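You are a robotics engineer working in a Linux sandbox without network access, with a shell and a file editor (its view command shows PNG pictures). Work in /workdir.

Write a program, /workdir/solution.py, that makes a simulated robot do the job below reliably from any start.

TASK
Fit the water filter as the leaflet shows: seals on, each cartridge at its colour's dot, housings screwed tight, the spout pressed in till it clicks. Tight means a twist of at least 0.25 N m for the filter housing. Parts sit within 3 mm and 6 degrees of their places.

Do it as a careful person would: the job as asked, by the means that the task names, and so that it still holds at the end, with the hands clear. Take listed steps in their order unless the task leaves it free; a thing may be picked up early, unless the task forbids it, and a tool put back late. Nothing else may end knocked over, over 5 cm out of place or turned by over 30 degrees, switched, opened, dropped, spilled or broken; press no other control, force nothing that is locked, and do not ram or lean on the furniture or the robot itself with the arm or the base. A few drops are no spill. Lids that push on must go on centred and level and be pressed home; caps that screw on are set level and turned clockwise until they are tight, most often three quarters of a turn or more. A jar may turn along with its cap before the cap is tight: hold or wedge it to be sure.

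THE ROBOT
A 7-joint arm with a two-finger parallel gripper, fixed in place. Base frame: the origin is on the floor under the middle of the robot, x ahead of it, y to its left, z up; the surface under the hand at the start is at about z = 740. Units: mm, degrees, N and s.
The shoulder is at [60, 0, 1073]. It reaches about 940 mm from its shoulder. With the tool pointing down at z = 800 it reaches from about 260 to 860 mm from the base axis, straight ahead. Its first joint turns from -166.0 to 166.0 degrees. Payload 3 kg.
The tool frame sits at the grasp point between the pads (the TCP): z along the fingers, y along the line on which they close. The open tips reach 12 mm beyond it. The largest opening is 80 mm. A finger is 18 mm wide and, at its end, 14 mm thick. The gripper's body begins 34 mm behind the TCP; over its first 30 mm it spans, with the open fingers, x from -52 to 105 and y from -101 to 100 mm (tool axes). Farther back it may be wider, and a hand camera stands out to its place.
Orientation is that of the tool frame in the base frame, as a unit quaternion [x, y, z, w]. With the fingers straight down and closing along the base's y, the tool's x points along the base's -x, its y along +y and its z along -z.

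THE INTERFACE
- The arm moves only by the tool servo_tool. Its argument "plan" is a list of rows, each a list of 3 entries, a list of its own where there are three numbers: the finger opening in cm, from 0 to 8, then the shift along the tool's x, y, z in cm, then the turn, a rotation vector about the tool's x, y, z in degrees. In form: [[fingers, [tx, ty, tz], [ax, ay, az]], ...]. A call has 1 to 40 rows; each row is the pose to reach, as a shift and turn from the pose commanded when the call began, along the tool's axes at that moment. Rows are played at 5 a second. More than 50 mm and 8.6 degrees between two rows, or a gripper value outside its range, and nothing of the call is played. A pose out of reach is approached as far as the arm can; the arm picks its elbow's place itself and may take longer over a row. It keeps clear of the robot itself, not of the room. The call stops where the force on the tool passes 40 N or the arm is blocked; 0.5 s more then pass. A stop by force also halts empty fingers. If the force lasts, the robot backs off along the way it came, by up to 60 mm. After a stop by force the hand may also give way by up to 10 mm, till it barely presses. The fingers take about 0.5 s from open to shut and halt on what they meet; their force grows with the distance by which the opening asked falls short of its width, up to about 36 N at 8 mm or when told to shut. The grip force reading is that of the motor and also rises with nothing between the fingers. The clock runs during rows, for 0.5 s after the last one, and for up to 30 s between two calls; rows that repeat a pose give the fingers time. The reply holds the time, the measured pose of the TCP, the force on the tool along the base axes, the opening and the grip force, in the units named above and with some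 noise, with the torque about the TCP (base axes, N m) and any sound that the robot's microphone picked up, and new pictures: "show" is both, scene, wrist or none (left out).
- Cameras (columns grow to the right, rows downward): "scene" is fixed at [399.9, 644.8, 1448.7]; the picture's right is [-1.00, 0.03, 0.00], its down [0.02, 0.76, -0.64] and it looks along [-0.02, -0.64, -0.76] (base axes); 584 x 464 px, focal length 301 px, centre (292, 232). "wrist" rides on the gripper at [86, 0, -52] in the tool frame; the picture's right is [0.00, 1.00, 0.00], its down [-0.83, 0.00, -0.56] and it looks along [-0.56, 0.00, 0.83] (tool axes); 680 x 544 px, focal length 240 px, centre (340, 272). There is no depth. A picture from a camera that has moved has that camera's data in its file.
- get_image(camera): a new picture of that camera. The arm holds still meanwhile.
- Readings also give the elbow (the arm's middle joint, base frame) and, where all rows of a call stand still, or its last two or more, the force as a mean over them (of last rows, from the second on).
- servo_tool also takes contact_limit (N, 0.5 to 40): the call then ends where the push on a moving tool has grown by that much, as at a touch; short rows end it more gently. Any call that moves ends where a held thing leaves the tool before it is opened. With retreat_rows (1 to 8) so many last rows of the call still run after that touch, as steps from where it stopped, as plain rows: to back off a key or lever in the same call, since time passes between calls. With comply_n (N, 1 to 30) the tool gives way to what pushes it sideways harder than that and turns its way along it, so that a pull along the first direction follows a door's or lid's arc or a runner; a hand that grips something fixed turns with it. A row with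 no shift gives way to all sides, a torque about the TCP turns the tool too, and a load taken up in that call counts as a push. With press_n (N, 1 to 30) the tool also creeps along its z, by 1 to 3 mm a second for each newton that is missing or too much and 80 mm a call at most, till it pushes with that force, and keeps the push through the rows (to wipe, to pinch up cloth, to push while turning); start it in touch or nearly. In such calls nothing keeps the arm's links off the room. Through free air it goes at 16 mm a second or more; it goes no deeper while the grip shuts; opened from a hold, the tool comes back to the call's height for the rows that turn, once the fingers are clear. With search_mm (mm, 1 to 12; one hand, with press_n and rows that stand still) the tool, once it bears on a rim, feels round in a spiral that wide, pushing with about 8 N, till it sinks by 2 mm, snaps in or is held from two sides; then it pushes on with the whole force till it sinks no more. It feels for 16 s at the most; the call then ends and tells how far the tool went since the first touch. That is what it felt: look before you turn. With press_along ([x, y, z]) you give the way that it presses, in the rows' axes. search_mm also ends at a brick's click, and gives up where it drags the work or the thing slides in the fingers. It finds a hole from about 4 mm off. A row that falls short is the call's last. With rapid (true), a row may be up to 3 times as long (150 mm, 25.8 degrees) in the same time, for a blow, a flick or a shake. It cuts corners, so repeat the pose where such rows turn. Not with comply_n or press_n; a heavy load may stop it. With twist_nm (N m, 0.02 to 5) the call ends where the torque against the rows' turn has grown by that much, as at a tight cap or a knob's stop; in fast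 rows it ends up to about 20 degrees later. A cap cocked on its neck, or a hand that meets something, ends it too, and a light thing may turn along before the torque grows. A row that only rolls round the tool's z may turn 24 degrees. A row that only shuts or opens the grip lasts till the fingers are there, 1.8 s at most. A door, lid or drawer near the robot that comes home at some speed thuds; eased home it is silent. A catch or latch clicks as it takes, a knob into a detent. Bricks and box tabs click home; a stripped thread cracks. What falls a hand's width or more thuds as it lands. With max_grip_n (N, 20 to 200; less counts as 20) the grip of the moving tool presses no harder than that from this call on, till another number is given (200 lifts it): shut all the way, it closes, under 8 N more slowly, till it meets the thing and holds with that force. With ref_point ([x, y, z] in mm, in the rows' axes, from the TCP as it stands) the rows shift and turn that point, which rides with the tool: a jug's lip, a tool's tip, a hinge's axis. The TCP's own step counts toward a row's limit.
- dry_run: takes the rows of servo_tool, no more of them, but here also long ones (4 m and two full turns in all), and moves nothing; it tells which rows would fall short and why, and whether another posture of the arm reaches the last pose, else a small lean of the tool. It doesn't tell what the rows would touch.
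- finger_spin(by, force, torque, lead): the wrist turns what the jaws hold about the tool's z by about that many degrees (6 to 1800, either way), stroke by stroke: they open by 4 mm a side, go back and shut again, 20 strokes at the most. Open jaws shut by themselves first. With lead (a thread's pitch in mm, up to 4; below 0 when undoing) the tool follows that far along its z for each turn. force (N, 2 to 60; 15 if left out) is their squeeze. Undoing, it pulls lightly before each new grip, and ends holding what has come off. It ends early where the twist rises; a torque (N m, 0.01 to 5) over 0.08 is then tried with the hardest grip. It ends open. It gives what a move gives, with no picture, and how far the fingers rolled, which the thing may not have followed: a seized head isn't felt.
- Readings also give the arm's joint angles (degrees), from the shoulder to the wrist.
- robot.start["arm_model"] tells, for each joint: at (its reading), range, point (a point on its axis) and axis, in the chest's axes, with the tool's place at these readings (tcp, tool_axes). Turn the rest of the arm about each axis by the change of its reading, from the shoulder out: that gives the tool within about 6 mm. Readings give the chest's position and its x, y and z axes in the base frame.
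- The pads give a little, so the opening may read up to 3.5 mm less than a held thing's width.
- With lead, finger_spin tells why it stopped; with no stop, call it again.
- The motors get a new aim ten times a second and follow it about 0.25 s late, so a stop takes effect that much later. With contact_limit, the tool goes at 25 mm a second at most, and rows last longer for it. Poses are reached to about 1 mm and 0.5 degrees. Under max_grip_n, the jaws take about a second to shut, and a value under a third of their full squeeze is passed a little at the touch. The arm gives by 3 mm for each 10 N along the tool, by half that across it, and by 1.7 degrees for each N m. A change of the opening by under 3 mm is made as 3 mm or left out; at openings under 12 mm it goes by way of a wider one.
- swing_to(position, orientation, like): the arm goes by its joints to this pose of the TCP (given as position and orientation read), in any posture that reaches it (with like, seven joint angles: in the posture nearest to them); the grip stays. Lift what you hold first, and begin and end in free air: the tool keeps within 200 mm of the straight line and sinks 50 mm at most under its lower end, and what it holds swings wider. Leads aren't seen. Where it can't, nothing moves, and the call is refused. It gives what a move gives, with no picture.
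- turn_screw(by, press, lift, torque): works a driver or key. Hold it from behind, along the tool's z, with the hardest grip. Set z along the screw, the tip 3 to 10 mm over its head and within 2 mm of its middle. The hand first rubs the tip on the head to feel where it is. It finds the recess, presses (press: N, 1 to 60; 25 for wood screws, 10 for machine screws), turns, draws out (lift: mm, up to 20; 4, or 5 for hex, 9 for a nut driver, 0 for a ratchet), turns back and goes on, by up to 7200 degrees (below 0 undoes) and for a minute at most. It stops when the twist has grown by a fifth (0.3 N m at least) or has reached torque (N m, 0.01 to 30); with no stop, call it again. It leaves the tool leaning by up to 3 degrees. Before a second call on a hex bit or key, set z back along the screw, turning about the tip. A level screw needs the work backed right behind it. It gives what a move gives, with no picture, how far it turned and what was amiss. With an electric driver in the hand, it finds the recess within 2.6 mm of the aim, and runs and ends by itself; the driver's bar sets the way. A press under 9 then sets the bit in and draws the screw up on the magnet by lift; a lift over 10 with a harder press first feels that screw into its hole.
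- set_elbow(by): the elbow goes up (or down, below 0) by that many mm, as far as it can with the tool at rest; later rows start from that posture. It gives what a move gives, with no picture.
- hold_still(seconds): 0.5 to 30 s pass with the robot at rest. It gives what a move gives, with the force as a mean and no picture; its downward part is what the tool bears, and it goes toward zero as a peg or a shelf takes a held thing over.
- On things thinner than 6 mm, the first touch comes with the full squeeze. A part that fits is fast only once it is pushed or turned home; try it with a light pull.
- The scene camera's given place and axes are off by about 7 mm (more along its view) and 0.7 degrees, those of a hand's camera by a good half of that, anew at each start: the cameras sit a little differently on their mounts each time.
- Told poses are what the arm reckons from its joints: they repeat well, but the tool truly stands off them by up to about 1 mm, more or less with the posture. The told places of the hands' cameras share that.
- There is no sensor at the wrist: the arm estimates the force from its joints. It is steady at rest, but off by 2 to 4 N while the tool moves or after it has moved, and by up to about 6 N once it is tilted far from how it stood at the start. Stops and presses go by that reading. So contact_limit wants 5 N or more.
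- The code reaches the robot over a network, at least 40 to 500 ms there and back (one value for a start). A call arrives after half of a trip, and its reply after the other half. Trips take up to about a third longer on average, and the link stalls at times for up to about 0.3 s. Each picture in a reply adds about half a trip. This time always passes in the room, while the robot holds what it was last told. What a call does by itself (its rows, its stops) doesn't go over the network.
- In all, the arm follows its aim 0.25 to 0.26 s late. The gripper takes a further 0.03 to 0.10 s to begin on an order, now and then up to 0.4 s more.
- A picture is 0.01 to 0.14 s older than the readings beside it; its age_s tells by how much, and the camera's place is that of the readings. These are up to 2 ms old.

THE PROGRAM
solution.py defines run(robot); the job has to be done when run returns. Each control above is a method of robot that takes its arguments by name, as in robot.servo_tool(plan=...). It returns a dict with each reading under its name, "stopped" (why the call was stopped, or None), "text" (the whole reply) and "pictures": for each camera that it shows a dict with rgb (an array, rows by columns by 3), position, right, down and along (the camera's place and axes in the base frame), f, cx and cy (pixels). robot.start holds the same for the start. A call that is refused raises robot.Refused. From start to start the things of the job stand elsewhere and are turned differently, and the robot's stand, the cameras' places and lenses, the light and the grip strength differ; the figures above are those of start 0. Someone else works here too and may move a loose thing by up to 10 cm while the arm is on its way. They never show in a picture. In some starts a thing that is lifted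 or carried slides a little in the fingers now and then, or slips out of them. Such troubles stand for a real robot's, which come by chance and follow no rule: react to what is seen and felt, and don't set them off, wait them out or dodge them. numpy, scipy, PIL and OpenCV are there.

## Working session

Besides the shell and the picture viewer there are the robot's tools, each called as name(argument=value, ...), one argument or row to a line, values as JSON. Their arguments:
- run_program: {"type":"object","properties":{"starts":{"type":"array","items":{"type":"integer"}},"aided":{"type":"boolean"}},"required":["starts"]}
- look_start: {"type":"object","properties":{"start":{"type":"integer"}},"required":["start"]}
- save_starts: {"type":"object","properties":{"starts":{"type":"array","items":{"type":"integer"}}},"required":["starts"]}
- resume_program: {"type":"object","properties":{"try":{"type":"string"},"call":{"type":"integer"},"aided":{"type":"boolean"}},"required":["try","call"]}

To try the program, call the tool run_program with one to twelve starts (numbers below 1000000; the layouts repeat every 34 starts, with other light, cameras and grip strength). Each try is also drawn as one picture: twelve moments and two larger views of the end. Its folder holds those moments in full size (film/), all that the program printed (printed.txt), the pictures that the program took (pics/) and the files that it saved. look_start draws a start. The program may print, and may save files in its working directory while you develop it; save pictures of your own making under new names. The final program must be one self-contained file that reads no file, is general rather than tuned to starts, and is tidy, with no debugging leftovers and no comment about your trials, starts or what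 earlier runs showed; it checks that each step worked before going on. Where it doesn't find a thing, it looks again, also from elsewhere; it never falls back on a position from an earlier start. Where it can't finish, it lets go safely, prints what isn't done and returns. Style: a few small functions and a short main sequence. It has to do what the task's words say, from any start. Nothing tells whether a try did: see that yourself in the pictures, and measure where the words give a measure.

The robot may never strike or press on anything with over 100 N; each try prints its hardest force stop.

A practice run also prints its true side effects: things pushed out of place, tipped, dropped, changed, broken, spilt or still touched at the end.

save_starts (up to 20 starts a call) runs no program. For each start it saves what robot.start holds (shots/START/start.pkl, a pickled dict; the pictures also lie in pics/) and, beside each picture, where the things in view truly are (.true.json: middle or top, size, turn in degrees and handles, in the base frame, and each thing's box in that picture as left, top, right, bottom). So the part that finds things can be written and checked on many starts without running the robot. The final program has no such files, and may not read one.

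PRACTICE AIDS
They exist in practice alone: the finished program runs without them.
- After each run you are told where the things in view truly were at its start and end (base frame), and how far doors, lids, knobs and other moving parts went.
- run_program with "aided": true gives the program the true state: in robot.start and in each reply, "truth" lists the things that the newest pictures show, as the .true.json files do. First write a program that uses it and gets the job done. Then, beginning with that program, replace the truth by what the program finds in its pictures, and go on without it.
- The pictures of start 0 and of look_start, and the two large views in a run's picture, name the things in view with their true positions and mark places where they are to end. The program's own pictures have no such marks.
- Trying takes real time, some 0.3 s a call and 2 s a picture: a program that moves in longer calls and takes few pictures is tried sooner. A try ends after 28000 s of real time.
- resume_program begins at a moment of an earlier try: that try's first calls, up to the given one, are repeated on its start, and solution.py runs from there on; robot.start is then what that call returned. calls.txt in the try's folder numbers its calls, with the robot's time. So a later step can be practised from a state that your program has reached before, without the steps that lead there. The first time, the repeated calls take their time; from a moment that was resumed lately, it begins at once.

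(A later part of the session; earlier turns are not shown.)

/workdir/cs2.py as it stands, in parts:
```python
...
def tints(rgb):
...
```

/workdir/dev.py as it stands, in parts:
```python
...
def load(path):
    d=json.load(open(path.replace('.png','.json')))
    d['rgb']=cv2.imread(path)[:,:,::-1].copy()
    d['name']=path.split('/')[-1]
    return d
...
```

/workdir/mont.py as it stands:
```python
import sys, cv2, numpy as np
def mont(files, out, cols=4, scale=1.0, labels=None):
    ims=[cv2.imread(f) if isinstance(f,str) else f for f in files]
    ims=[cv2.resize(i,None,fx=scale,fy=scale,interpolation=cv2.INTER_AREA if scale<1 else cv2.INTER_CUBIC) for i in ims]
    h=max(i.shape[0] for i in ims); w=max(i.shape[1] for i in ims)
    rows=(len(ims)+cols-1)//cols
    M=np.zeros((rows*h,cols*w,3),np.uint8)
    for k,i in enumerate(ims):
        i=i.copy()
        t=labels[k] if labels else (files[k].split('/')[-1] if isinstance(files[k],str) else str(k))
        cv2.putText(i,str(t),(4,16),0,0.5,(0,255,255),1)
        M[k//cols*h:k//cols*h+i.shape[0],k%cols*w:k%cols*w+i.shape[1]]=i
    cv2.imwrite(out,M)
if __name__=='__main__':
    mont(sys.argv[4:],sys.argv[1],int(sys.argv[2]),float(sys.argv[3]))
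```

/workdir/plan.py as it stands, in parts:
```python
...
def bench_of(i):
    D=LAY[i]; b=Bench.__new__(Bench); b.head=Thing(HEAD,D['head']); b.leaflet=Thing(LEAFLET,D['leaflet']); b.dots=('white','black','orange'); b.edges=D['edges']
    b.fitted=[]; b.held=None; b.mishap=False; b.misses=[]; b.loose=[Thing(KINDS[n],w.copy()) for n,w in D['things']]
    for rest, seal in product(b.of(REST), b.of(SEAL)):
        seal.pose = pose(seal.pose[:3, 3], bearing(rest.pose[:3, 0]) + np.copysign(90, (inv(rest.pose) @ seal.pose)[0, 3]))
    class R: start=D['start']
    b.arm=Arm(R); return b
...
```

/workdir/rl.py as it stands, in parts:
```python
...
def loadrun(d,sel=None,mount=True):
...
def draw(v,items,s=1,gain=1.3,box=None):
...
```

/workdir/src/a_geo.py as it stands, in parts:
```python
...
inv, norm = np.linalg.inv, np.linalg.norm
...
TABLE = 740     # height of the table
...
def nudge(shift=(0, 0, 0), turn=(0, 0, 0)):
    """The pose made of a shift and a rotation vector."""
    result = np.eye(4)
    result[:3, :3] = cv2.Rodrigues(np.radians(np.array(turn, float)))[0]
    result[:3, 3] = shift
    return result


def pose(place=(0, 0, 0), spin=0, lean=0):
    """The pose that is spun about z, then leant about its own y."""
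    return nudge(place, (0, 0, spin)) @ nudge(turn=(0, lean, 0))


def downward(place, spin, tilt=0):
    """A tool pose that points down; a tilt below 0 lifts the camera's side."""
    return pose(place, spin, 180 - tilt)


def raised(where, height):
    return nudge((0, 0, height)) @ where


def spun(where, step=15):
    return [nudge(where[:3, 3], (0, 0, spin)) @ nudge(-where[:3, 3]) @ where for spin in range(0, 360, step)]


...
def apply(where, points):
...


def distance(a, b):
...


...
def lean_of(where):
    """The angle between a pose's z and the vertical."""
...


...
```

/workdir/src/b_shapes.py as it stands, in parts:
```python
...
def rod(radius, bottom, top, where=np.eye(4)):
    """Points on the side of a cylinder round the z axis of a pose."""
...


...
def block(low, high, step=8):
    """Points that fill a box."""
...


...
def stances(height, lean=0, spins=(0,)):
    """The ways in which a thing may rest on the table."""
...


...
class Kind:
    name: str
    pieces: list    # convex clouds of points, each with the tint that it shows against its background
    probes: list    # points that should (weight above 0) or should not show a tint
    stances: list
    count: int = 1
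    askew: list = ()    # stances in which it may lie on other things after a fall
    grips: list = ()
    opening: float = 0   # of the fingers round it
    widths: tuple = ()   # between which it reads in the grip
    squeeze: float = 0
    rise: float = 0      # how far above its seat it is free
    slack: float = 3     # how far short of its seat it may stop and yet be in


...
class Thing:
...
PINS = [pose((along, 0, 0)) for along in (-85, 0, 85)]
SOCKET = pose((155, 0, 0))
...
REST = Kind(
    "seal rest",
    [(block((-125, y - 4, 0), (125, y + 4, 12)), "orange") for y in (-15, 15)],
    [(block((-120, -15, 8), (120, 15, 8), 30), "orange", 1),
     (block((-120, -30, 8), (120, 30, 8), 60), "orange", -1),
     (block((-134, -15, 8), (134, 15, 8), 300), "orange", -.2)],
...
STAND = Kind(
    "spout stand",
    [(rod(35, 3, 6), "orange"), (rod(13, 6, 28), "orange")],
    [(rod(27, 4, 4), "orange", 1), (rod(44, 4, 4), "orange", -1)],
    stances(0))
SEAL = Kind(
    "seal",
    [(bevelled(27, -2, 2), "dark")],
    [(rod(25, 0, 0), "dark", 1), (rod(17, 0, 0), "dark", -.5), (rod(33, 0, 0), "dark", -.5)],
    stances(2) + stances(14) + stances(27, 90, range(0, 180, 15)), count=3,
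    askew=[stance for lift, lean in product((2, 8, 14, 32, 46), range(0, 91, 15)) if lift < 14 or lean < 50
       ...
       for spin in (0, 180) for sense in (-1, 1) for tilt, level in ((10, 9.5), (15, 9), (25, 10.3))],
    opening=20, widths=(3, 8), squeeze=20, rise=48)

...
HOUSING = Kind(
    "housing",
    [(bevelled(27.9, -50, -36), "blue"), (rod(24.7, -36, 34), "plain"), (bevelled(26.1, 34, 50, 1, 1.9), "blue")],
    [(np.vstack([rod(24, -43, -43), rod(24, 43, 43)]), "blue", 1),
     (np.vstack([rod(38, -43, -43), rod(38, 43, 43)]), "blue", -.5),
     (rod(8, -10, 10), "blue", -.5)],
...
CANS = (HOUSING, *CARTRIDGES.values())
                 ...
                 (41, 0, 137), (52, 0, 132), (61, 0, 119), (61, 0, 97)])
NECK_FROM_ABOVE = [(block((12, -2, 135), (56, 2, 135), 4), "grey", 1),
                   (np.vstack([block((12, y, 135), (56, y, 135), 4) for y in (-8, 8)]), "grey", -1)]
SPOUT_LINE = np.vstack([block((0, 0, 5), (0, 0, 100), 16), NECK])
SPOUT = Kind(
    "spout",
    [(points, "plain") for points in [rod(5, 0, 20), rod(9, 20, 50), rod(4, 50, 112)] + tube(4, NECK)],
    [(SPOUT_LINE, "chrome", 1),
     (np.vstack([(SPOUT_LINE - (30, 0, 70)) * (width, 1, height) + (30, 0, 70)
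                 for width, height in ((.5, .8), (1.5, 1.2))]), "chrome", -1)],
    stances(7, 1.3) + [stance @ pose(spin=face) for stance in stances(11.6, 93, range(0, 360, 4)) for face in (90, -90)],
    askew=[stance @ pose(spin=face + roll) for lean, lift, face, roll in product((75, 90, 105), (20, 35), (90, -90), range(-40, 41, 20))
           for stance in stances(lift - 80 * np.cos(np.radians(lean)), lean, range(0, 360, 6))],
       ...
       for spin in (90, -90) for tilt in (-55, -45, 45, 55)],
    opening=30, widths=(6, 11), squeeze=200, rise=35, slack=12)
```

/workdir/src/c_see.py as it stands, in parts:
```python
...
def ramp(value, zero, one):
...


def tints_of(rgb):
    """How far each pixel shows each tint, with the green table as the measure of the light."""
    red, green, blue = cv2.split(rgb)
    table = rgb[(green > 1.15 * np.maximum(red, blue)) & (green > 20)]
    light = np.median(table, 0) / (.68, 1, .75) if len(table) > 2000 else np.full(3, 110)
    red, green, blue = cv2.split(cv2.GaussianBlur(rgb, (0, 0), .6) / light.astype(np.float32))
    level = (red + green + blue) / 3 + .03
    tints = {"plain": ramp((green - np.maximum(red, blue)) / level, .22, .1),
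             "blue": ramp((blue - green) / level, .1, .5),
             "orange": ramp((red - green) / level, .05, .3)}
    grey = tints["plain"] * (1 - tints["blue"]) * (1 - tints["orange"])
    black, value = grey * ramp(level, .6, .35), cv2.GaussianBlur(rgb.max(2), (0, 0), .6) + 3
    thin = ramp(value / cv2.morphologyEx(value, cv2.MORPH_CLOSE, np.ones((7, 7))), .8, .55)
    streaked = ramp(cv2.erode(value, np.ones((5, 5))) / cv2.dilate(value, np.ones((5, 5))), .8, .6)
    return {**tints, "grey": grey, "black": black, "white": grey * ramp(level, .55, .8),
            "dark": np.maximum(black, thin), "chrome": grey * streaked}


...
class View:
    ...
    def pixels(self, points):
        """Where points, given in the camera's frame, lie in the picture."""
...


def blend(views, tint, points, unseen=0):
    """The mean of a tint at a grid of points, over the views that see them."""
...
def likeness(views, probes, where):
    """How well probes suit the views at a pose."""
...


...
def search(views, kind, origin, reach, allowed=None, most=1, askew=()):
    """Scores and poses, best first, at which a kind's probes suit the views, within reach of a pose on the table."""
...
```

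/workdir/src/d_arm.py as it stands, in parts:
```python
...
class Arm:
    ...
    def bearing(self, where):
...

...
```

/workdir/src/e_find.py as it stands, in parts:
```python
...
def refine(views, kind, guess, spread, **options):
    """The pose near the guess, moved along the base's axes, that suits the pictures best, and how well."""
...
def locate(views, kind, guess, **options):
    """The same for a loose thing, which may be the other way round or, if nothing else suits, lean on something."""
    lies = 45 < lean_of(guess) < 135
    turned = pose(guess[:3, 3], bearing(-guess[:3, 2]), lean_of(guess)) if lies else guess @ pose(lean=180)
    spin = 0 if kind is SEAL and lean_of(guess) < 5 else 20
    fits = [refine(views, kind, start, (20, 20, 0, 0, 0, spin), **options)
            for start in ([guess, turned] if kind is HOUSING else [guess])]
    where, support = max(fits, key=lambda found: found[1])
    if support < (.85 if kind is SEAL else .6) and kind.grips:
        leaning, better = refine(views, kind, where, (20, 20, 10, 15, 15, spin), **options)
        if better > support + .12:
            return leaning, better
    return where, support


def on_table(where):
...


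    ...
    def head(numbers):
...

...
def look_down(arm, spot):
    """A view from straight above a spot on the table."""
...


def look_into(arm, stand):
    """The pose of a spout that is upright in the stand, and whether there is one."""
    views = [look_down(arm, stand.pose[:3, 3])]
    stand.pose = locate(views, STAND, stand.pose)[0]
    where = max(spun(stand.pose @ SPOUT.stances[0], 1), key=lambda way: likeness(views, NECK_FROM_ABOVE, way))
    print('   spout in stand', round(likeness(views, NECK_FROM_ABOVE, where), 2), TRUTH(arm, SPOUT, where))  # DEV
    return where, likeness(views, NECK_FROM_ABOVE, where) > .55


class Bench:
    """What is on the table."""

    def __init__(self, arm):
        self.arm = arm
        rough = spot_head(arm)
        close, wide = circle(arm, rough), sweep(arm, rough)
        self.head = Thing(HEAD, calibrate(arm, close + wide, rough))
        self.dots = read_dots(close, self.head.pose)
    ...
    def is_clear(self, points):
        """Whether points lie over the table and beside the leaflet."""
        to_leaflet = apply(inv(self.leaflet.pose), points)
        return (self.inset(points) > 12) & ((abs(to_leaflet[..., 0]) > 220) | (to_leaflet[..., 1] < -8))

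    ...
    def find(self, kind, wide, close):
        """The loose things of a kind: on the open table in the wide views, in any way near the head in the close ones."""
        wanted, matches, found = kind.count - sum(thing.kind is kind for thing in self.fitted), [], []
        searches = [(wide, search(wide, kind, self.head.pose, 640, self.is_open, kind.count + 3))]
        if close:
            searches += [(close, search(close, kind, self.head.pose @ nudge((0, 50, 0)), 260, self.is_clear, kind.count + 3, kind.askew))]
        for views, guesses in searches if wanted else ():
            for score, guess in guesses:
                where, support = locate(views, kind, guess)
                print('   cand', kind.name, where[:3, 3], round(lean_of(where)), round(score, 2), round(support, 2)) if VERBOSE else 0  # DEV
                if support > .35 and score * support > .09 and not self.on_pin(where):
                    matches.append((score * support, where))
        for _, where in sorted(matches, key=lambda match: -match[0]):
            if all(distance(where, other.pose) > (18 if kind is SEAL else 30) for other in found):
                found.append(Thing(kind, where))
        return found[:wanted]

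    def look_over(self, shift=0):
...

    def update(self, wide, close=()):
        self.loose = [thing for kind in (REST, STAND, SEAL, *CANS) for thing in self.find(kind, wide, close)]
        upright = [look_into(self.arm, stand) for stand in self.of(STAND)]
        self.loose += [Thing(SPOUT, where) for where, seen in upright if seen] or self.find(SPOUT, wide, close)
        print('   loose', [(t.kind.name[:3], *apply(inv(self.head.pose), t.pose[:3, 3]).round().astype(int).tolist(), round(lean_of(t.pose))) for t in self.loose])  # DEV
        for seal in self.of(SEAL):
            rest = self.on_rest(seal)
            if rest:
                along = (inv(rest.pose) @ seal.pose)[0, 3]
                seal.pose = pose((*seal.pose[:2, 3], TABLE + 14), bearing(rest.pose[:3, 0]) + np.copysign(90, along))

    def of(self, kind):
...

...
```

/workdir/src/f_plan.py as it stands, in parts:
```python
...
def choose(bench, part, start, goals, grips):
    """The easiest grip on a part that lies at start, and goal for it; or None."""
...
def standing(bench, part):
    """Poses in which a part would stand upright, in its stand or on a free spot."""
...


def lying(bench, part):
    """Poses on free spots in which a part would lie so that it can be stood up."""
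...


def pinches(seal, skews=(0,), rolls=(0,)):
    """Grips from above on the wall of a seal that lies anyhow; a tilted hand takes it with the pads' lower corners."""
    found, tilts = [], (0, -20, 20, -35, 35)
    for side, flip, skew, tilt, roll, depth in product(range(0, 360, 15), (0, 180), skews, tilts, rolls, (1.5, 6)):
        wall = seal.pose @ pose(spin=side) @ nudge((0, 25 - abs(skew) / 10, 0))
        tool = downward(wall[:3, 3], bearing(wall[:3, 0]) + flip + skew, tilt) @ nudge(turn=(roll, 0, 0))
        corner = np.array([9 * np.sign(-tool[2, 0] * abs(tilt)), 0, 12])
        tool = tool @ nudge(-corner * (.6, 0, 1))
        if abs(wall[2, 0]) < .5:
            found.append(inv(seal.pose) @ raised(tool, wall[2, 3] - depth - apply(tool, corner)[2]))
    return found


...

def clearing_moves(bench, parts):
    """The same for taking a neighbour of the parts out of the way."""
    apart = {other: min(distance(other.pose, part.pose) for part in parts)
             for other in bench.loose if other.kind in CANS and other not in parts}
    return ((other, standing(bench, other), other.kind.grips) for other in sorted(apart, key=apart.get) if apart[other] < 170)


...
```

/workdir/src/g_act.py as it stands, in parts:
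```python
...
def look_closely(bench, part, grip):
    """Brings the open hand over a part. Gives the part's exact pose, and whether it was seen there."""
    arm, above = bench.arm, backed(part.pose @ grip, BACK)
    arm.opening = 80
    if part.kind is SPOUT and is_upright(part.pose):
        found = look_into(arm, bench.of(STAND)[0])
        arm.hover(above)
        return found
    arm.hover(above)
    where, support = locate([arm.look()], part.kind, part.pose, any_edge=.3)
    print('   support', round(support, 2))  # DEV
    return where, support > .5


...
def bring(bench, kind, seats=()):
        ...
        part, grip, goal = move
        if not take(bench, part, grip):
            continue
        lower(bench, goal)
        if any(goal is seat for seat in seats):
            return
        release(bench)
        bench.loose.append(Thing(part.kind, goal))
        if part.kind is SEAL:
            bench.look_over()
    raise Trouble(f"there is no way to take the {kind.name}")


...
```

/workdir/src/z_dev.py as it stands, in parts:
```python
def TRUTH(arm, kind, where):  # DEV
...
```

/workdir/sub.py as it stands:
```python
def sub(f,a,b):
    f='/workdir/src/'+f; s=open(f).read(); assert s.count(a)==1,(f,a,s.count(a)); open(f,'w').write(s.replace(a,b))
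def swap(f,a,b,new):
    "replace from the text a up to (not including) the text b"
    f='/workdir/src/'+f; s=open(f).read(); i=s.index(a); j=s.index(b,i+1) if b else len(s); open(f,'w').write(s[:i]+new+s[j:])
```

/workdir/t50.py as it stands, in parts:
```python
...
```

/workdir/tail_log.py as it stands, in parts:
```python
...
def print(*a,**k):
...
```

View /workdir/v/a.png

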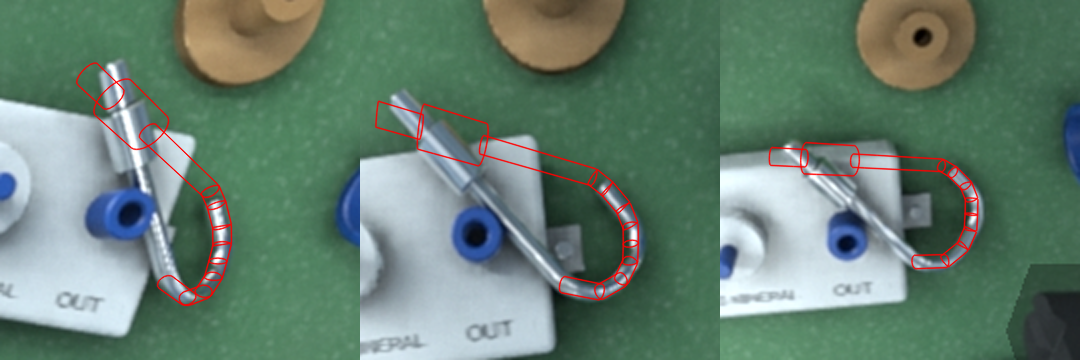

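```bash
cd /workdir; export OMP_NUM_THREADS=1 OPENBLAS_NUM_THREADS=1; cat > t66.py <<'E'
from t50 import *
from multiprocessing import Pool
def tint(v,base,k,a,b):
    value=cv2.GaussianBlur(v.rgb.mean(2),(0,0),.6)+3; K=np.ones((k,k))
    return v.tints[base]*ramp(cv2.erode(value,K)/cv2.dilate(value,K),a,b)
def tint2(v,k=15):
    value=cv2.GaussianBlur(v.rgb.mean(2),(0,0),.6)+3; K=np.ones((k,k))
    return v.tints['plain']*ramp(cv2.morphologyEx(value,cv2.MORPH_OPEN,K)/cv2.morphologyEx(value,cv2.MORPH_CLOSE,K),.85,.65)
M={'g5':lambda v:tint(v,'grey',5,.8,.6),'p5':lambda v:tint(v,'plain',5,.8,.6),'p5s':lambda v:tint(v,'plain',5,.9,.7),'oc11':lambda v:tint2(v,11),'oc15':tint2}
def one(s):
    d='runs/027_start%d'%s
    L=pickle.load(open(d+'/log.pkl','rb')); log=L['log']; H=L['state']['head']
    n0=[n for n,e in enumerate(log,1) if 'wrist' in e['pictures'] and abs(e['position'][2]-1030)<3 and n>40][0]
    ns=[n for n,e in enumerate(log,1) if 'wrist' in e['pictures'] and n>=n0][6:12]
    L,V=loadrun(d,lambda k,n,N:n in ns)
    T=[t for v in V for t in v.truth if t['name']=='spout'][-1]; c=np.array(T['centre'],float); out='%d: '%s
    for m,f in M.items():
        for v in V: v.tints['chrome']=f(v)
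        C=[(sc,norm(apply(g,(28,0,71.3))-c)) for sc,g in search(V,SPOUT,H@nudge((100,0,0)),260,lambda p:apply(inv(H),p)[...,1]<190,8,SPOUT.askew)]
        out+='%s %.2f/%.2f  '%(m,max([a for a,b in C if b<9],default=0),max([a for a,b in C if b>=9],default=0))
    return out
with Pool(2) as p: print('\n'.join(p.map(one,(0,1,2,5,7,8))))
E
timeout 570 python t66.py
```

```text
0: g5 0.00/0.55  p5 0.00/0.53  p5s 0.00/0.62  oc11 0.00/0.57  oc15 0.00/0.62  
1: g5 0.00/0.54  p5 0.00/0.56  p5s 0.00/0.59  oc11 0.00/0.57  oc15 0.43/0.63  
2: g5 0.88/0.62  p5 0.87/0.61  p5s 0.86/0.67  oc11 0.89/0.61  oc15 0.87/0.62  
5: g5 0.87/0.58  p5 0.85/0.64  p5s 0.89/0.67  oc11 0.84/0.59  oc15 0.85/0.61  
7: g5 0.94/0.54  p5 0.95/0.61  p5s 0.97/0.62  oc11 0.92/0.61  oc15 0.95/0.61  
8: g5 0.77/0.55  p5 0.74/0.58  p5s 0.73/0.60  oc11 0.68/0.60  oc15 0.71/0.62  
```

```bash
cd /workdir; export OMP_NUM_THREADS=1 OPENBLAS_NUM_THREADS=1; cat > t65.py <<'E'
from t50 import *
d='runs/027_start1'
L=pickle.load(open(d+'/log.pkl','rb')); log=L['log']; H=L['state']['head']
n0=[n for n,e in enumerate(log,1) if 'wrist' in e['pictures'] and abs(e['position'][2]-1030)<3 and n>40][0]
ns=[n for n,e in enumerate(log,1) if 'wrist' in e['pictures'] and n>=n0][6:12]
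L,V=loadrun(d,lambda k,n,N:n in ns); c=np.array([661,-99,763.])
W=[nudge(c)@pose(spin=s,lean=94)@pose(spin=f)@nudge((-28,0,-71.3)) for s in range(0,360,3) for f in (*range(40,141,8),*range(-140,-39,8))]
g=max(W,key=lambda w:likeness(V,SPOUT.probes,w))
w,su=refine(V,SPOUT,g,(20,20,10,15,15,20),any_edge=.3)
print(su,apply(w,(28,0,71.3))-c,lean_of(w),w[2,0],apply(w,(0,0,80)),likeness(V,SPOUT.probes[:1],w),likeness(V,SPOUT.probes[1:],w))
for v in V: print(blend([v],'chrome',apply(w,SPOUT_LINE)[None])[0].round(1))
ims=[]
for v in V[1:4]:
    p=v.pixels(apply(inv(v.camera),c)).astype(int); ims.append(draw(v,[(SPOUT,w)],2,box=(p[0]-90,p[1]-90,p[0]+90,p[1]+90)))
cv2.imwrite('v/a.png',np.hstack(ims))
E
timeout 570 python t65.py
```

```text
0.5263908701854494 [0.02 2.63 0.25] 93.18475383544873 -0.48377017748601947 [638.53 -82.84 776.31] 0.7123122 -0.20950285
[1.  1.  0.9 1.  0.  0.  0.4 0.4 0.2 0.5 0.8 1.  1.  1.  0.5 0. ]
[1.  1.  1.  1.  0.  1.  0.2 0.1 0.6 1.  0.9 0.2 1.  1.  1.  0.8]
[0.7 1.  0.9 0.9 0.7 1.  1.  1.  1.  1.  0.9 0.7 0.9 0.9 0.9 1. ]
[1.  1.  1.  0.1 1.  0.7 0.6 0.2 1.  1.  0.9 0.7 0.6 1.  1.  0.5]
[1.  0.  0.4 0.4 0.9 0.  0.  0.  0.  0.  0.  0.9 0.9 1.  0.8 0.1]
[0.6 0.8 1.  0.1 0.4 0.  0.  0.  0.  0.  0.  0.  0.  0.  0.  0. ]
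```

View /workdir/v/a.png

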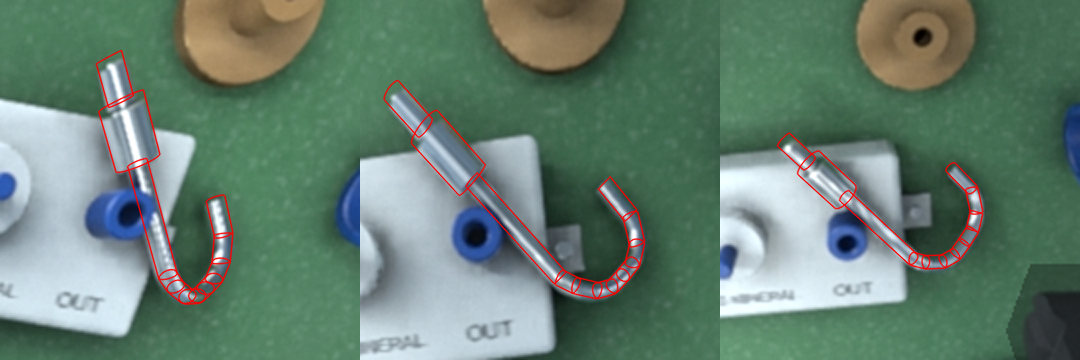

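```bash
cd /workdir; export OMP_NUM_THREADS=1 OPENBLAS_NUM_THREADS=1; python - <<'E'
from sub import *
sub('b_shapes.py','range(-40, 41, 20))','range(-45, 46, 15))')
E
sed -i "s/^M=.*/O=lambda x,k:cv2.morphologyEx(x,cv2.MORPH_OPEN,cv2.getStructuringElement(cv2.MORPH_ELLIPSE,(k,k)))\nM={'g5':lambda v:tint(v,'grey',5,.8,.6),'g5o5':lambda v:O(tint(v,'grey',5,.85,.65),5),'p5o5':lambda v:O(tint(v,'plain',5,.85,.65),5),'p5so5':lambda v:O(tint(v,'plain',5,.92,.75),5),'p3o':lambda v:O(tint(v,'plain',3,.95,.85),5)}/" t66.py; timeout 570 python t66.py
```

```text
0: g5 0.00/0.54  g5o5 0.00/0.43  p5o5 0.00/0.51  p5so5 0.00/0.53  p3o 0.00/0.42  
1: g5 0.53/0.53  g5o5 0.52/0.44  p5o5 0.52/0.53  p5so5 0.50/0.56  p3o 0.49/0.47  
2: g5 0.88/0.62  g5o5 0.86/0.54  p5o5 0.86/0.59  p5so5 0.86/0.62  p3o 0.88/0.59  
5: g5 0.87/0.58  g5o5 0.90/0.55  p5o5 0.88/0.56  p5so5 0.90/0.58  p3o 0.88/0.58  
7: g5 0.94/0.54  g5o5 0.93/0.52  p5o5 0.94/0.60  p5so5 0.96/0.62  p3o 0.94/0.61  
8: g5 0.73/0.53  g5o5 0.72/0.51  p5o5 0.68/0.56  p5so5 0.70/0.57  p3o 0.68/0.51  
```

```bash
cd /workdir; export OMP_NUM_THREADS=1 OPENBLAS_NUM_THREADS=1; python - <<'E'
from sub import *
sub('c_see.py','''    streaked = ramp(cv2.erode(value, np.ones((5, 5))) / cv2.dilate(value, np.ones((5, 5))), .8, .6)
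''','''    streaks = grey * ramp(cv2.erode(value, np.ones((5, 5))) / cv2.dilate(value, np.ones((5, 5))), .85, .65)
    chrome = cv2.morphologyEx(streaks, cv2.MORPH_OPEN, cv2.getStructuringElement(cv2.MORPH_ELLIPSE, (5, 5)))
''')
sub('c_see.py','"chrome": grey * streaked}','"chrome": chrome}')
sub('c_see.py','cv2.GaussianBlur(rgb.max(2), (0, 0), .6) + 3','cv2.GaussianBlur(rgb.max(2), (0, 0), .6) + 3')
E
cat > t67.py <<'E'
from rl import *
from multiprocessing import Pool
def probes(t,w=8): return [(block((12,-2,135),(56,2,135),4),t,1),(np.vstack([block((12,y,135),(56,y,135),4) for y in (-w,w)]),t,-1)]
P={'grey':probes('grey'),'chr':probes('chrome'),'both':[(p,t,w/2) for p,t,w in probes('grey')+probes('chrome')]}
def one(d):
    L=pickle.load(open(d+'/log.pkl','rb')); log=L['log']; out=[]; seen=set()
    for n,e in enumerate(log,1):
        if 'wrist' not in e['pictures'] or not e.get('truth'): continue
        st=[t for t in e['truth'] if t['name']=='spout stand']; sp=[t for t in e['truth'] if t['name']=='spout']
        if not st or not sp: continue
        cam=np.array(e['pictures']['wrist']['position']); c=np.array(st[0]['centre'],float); c[2]=740
        up=sp[0]['tilt']<5 and abs(sp[0]['centre'][2]-818)<3
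        if norm(cam-c-(0,0,300))>25 or up in seen: continue
        seen.add(up); v=loadrun(d,lambda k,m,N:m==n)[1][0]
        stand=locate([v],STAND,nudge(c))[0]; row=[up]
        for k,p in P.items():
            w=max(spun(stand@SPOUT.stances[0],1),key=lambda w:likeness([v],p,w))
            row+=[likeness([v],p,w),(sp[0]['yaw']-90-bearing(w[:3,0])+180)%360-180]
        out.append(row+[likeness([v],[(rod(7.5,21,21),'orange',1)],w)])
    return out
with Pool(2) as p: R=np.array(sum(p.map(one,sorted(glob.glob('runs/02[2-7]*'))),[]))
for up in (1,0): A=R[R[:,0]==up]; print(up,len(A),A.min(0),A.max(0))
E
timeout 570 python t67.py
```

```text
1 50 [ 1.    0.82 -2.62  0.52 -1.52  0.67 -1.57  0.  ] [1.   0.92 1.65 0.83 2.15 0.87 2.13 0.03]
0 7 [   0.      0.19  -98.64    0.1  -111.37    0.13 -111.37    0.68] [  0.     0.8   20.92   0.78 156.62   0.79  12.43   0.83]
```

```bash
cd /workdir; export OMP_NUM_THREADS=1 OPENBLAS_NUM_THREADS=1; python - <<'E'
from sub import *
swap('b_shapes.py','NECK_FROM_ABOVE =','SPOUT_LINE =','''NECK_FROM_ABOVE = [(block((12, y - 1, 135), (56, y + 1, 135), 4), tint, weight)
                   for y, weight in ((0, .5), (-8, -.25), (8, -.25)) for tint in ("grey", "chrome")]
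''')
swap('e_find.py','def look_into(','class Bench','''def look_into(arm, holder):
    """The pose of a spout that is upright in the stand or in the head's socket, and whether there is one."""
    seat, tint = (SPOUT.stances[0], "orange") if holder.kind is STAND else (raised(SOCKET, 30), "blue")
    views = [look_down(arm, on_table(holder.pose @ seat)[:3, 3])]
    if holder.kind is STAND:
        holder.pose = locate(views, STAND, holder.pose)[0]
    where = max(spun(holder.pose @ seat, 1), key=lambda way: likeness(views, NECK_FROM_ABOVE, way))
    bare_mouth = likeness(views, [(rod(7.5, 21, 21), tint, 1)], where)
    print('   spout in', holder.kind.name, round(likeness(views, NECK_FROM_ABOVE, where), 2), round(bare_mouth, 2), TRUTH(arm, SPOUT, where))  # DEV
    return where, likeness(views, NECK_FROM_ABOVE, where) > .2 and bare_mouth < .35


''')
sub('e_find.py','''        upright = [look_into(self.arm, stand) for stand in self.of(STAND)]''','''        upright = [look_into(self.arm, holder) for holder in self.of(STAND) + [self.head] * self.mishap]''')
sub('e_find.py','''                where, support = locate(views, kind, guess)
''','''                where, support = locate(views, kind, guess, any_edge=.3 * (kind is SPOUT))
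''')
sub('e_find.py','''self.head.pose @ nudge((0, 50, 0)), 260,''','''self.head.pose @ nudge((40, 50, 0)), 280,''')
sub('e_find.py','''(.85 if kind is SEAL else .6)''','''(.6 if kind in CANS else .85)''')
sub('e_find.py','''(to_leaflet[..., 1] < -8))''','''(to_leaflet[..., 1] < -15))''')
sub('g_act.py','''        found = look_into(arm, bench.of(STAND)[0])''','''        found = look_into(arm, bench.head if distance(part.pose, bench.head.pose @ SOCKET) < 40 else bench.of(STAND)[0])''')
sub('g_act.py','''    return where, support > .5
''','''    return where, support > (.4 if part.kind is SPOUT else .5)
''')
sub('g_act.py','''        if part.kind is SEAL:
            bench.look_over()''','''        if part.kind not in CANS:
            bench.look_over()''')
sub('b_shapes.py','''    grips: list = ()
''','''    grips: list = ()
    holds: list = ()     # poses on its thin wall or tube, with x along it, where it can be pinched as it lies
''')
sub('b_shapes.py','''    opening=20, widths''','''    holds=[pose(spin=side) @ nudge((0, 25, 0)) for side in range(0, 360, 15)],
    opening=20, widths''')
sub('b_shapes.py','''    opening=30, widths''','''    holds=[pose((0, 0, level), lean=90) for level in range(62, 111, 12)] + [nudge((31, 0, 137))],
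    opening=24, widths''')
swap('f_plan.py','def pinches(','def clearing_moves(','''def pinches(part, skews=(0,), rolls=(0,)):
    """Grips from above on a seal or the spout that lies anyhow; a tilted hand takes it with the pads' lower corners."""
    found, tilts, depths = [], (0, -20, 20, -35, 35), (1.5, 6) if part.kind is SEAL else (4, 8)
    for hold, flip, skew, tilt, roll, depth in product(part.kind.holds, (0, 180), skews, tilts, rolls, depths):
        spot = part.pose @ hold
        tool = downward(spot[:3, 3], bearing(spot[:3, 0]) + flip + skew, tilt) @ nudge(turn=(roll, 0, 0))
        corner = np.array([9 * np.sign(-tool[2, 0] * abs(tilt)), 0, 12])
        tool = tool @ nudge(-corner * (.6, 0, 1))
        if abs(spot[2, 0]) < .5:
            found.append(inv(part.pose) @ raised(tool, spot[2, 3] - depth - apply(tool, corner)[2]))
    return found


def tipping(bench, part):
    """Poses just above free spots from which a seal or the spout, let go, sinks flat and lies handily."""
    attitude, sides = nudge(-part.pose[:3, 3]) @ part.pose, (-70, 70)
    if part.kind is SEAL:
        level = np.cross(attitude[:3, 2], (0, 0, np.copysign(1, attitude[2, 2])))
        attitude, sides = nudge(turn=level * max(0, 25 - abs(lean_of(attitude) - 90))) @ attitude, range(0, 360, 45)
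    points = Thing(part.kind, attitude).points()
    hung = nudge((*-points.mean(0)[:2], 5 - points[:, 2].min())) @ attitude
    return [spot @ pose(spin=bench.arm.bearing(spot) + side - bearing(hung[:3, 2])) @ hung
            for spot in free_spots(bench, part) for side in sides]


def moves(bench, parts, seats):
    """Parts with goals and grips, from the most wanted on: to a seat, else to a handier place."""
    yield from ((part, seats, part.kind.grips) for part in parts if lean_of(part.pose) < 25)
    yield from ((part, standing(bench, part), part.kind.grips) for part in parts if part.kind is not SEAL)
    yield from ((part, lying(bench, part), part.kind.grips) for part in parts if part.kind in CANS)
    for slants in (), ((-22, 0, 22), (-12, 0, 12)):
        yield from ((part, tipping(bench, part), pinches(part, *slants)) for part in parts if part.kind.holds)


''')
E
cat > t68.py <<'E'
from plan import *
from multiprocessing import Pool
def final(i):
    b=bench_of(i); b.loose=b.of(REST)+b.of(STAND); b.fitted=[Thing(HOUSING,raised(b.head.pose@p,85)) for p in PINS]; return b
def one(i):
    b=final(i); s=Thing(SPOUT,b.head.pose@nudge((240,0,12))); b.loose.append(s); spot=free_spots(b,s)[0]; out='%d %s '%(i,apply(inv(b.head.pose),spot[:3,3]).round())
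    for face in (90,-90):
      for side in range(0,360,30):
        s.pose=spot@pose((0,0,11.6),b.arm.bearing(spot)+side,93)@pose(spin=face)@nudge((-15,0,-75))@nudge(); s.pose[2,3]=TABLE+11.6
        f=io.StringIO()
        with contextlib.redirect_stdout(f): m=choose(b,s,s.pose,standing(b,s),SPOUT.grips)
        out+=(f.getvalue().split()[2] if m else '-')+' '
      out+='| '
    return out
if __name__=='__main__':
  with Pool(2) as p: print('\n'.join(p.map(one,range(0,34,2),1)))
E
timeout 570 python t68.py
```

```text
0 [329. -56.   0.] 70 69 68 72 88 - - - 94 77 71 71 | 69 92 67 72 90 - - - 90 75 70 70 | 
2 [340. -57.   0.] 62 61 60 64 80 - - - 86 69 63 62 | 61 61 59 64 82 - - - 82 67 62 62 | 
4 [ 218. -203.    0.] 66 65 64 68 90 - - - 90 73 67 67 | 81 64 63 68 86 - - - 86 71 66 66 | 
6 [330. -56.   0.] 60 59 58 62 78 - - - 84 67 61 60 | 59 81 57 62 80 - - - 81 65 60 60 | 
8 [330. -56.   0.] 60 59 59 62 78 - - - 84 67 62 61 | 59 82 58 63 80 - - - 81 65 61 60 | 
10 [329. -56.   0.] 61 60 59 63 79 - - - 85 68 62 62 | 60 83 59 64 81 - - - 82 66 62 61 | 
12 [330. -50.   0.] 61 60 59 63 79 - - - 85 68 62 62 | 60 81 59 64 81 - - - 82 66 62 61 | 
14 [ 316. -118.    0.] 63 62 61 65 81 - - - 87 70 64 64 | 62 86 60 65 83 - - - 84 68 63 63 | 
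16 [315. -87.   0.] 61 60 60 63 79 - - - 86 68 63 62 | 61 - 59 64 81 - - - 82 66 62 61 | 
18 [315. -87.   0.] 62 61 60 64 80 - - - 86 69 63 62 | 61 - 59 64 82 - - - 82 67 62 62 | 
20 [329. -56.   0.] 61 60 59 63 79 - - - 85 68 62 62 | 60 83 59 64 81 - - - 82 66 62 61 | 
22 [329. -57.   0.] 61 60 59 63 79 - - - 85 68 62 62 | 60 83 59 64 81 - - - 82 66 62 61 | 
24 [329. -56.   0.] 63 62 62 65 81 - - - 88 70 65 64 | 62 85 61 66 83 - - - 84 68 64 63 | 
26 [342. -39.   0.] 60 59 58 62 78 - - - 84 67 61 60 | 63 62 62 67 84 - - - 85 69 65 64 | 
28 [330. -53.   0.] 60 60 59 63 78 - - - 85 68 62 61 | 60 80 58 63 81 - - - 81 66 61 61 | 
30 [ 148. -209.    0.] - - - - - - - - - - - - | 136 146 108 113 130 - - - 131 115 111 123 | 
32 [329. -57.   0.] 59 59 58 62 77 - - - 84 67 61 60 | 63 86 62 67 84 - - - 85 69 65 64 | 
```

```bash
cd /workdir && ls && wc -l src/*.py && cat build.sh x_cfg.py x_drop.py
```

```text
__pycache__
ba.py
build.sh
cs.py
cs2.py
dev.py
ev.py
ev2.py
geo1.py
geo2.py
geo3.py
held.pkl
inst.py
lay.pkl
lay.py
lib0.py
mkheld.py
mklay.py
mont.py
pics
plan.py
plan12.txt
r46.npy
recal.py
rl.py
runs
shots
solution.py
src
st.py
start0
sub.py
t1.py
t10.py
t11.py
t12.py
t13.py
t14.py
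t2.py
t20.py
t21.py
t22.py
t23.py
t24.py
t25.py
t26.py
t27.py
t28.py
t3.py
t30.py
t31.py
t32.py
t33.py
t34.py
t35.py
t36.py
t37.py
t38.py
t39.py
t4.py
t40.py
t41.py
t42.py
t43.py
t44.py
t45.py
t46.py
t47.py
t48.py
t49.py
t5.py
t50.py
t51.py
t52.py
t53.py
t54.py
t55.py
t56.py
t57.py
t58.py
t59.py
t6.py
t60.py
t61.py
t62.py
t63.py
t64.py
t65.py
t66.py
t67.py
t68.py
t7.py
t8.py
t9.py
tail_log.py
v
x_cfg.py
x_drop.py
x_head.npy
x_stick.py
x_survey.py
x_survey2.py
   94 src/a_geo.py
  163 src/b_shapes.py
  185 src/c_see.py
  136 src/d_arm.py
  183 src/e_find.py
  179 src/f_plan.py
  322 src/g_act.py
    8 src/z_dev.py
 1270 total
#!/bin/bash
# build.sh [experiment files]
cd /workdir; cat src/*.py "$@" tail_log.py > solution.py; python -m py_compile solution.py
DROP_KIND = lambda kind: kind is SPOUT
DROP_MAX, DROP_FROM, DROP_ALL, DROP_STEPS = 1, .05, False, (3,)

# dev only: lets go of things in mid-carry, to try the recovery
import os as _os
_carry = carry
_DROP = dict(n=0, last=False)
def carry(bench, goal):
    arm, kind = bench.arm, bench.held.kind
    rng = _DROP.setdefault('rng', np.random.default_rng(int(abs(bench.head.pose[0, 3] * 1000))))
    if not (DROP_KIND(kind) and _DROP['n'] < DROP_MAX and not _DROP['last'] and (DROP_ALL or not bench.is_open(goal[:3, 3]))):
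        _DROP['last'] = False
        return _carry(bench, goal)
    move = arm.move
    def dropping(*goals):
        rows = [row for a, b in zip((arm.tool, *goals), goals) for row in between(a, b)]
        k = int(rng.integers(int(len(rows) * DROP_FROM), len(rows)))
        if k > 12: move(*rows[:k - 3]); rows = rows[k - 3:]; k = 3
        ways = [inv(arm.tool) @ g for g in rows[:k + 3]]
        arm.call('servo_tool', plan=[[0 if i < k else min(8, arm.width / 10 + 1.2), (w[:3, 3] / 10).tolist(), turn_of(w).tolist()] for i, w in enumerate(ways)])
        arm.opening = min(80, arm.width + 4); bench.held = None
        arm.play([arm.tool] * 8)
        _DROP['n'] += 1; _DROP['last'] = True
        T = [t for t in arm.reply['truth'] if t['name'].endswith(kind.name)]
        print('   DROPPED', [(tuple(int(x) for x in apply(inv(bench.head.pose), t['centre'])), t['tilt']) for t in T])
        raise Trouble('dropped')
    arm.move = dropping
    try: _carry(bench, goal)
    finally: del arm.move
_print = print
def experiment(robot):
    arm = Arm(robot); bench = survey(arm)
    _STATE.update(head=bench.head.pose, mount=arm.mount)
    try:
        for k, jobs in enumerate(steps(bench)):
            if k in DROP_STEPS: work_through(bench, jobs)
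        print('all done; drops', _DROP['n'])
    except Trouble as t: print('FAILED', t)
```

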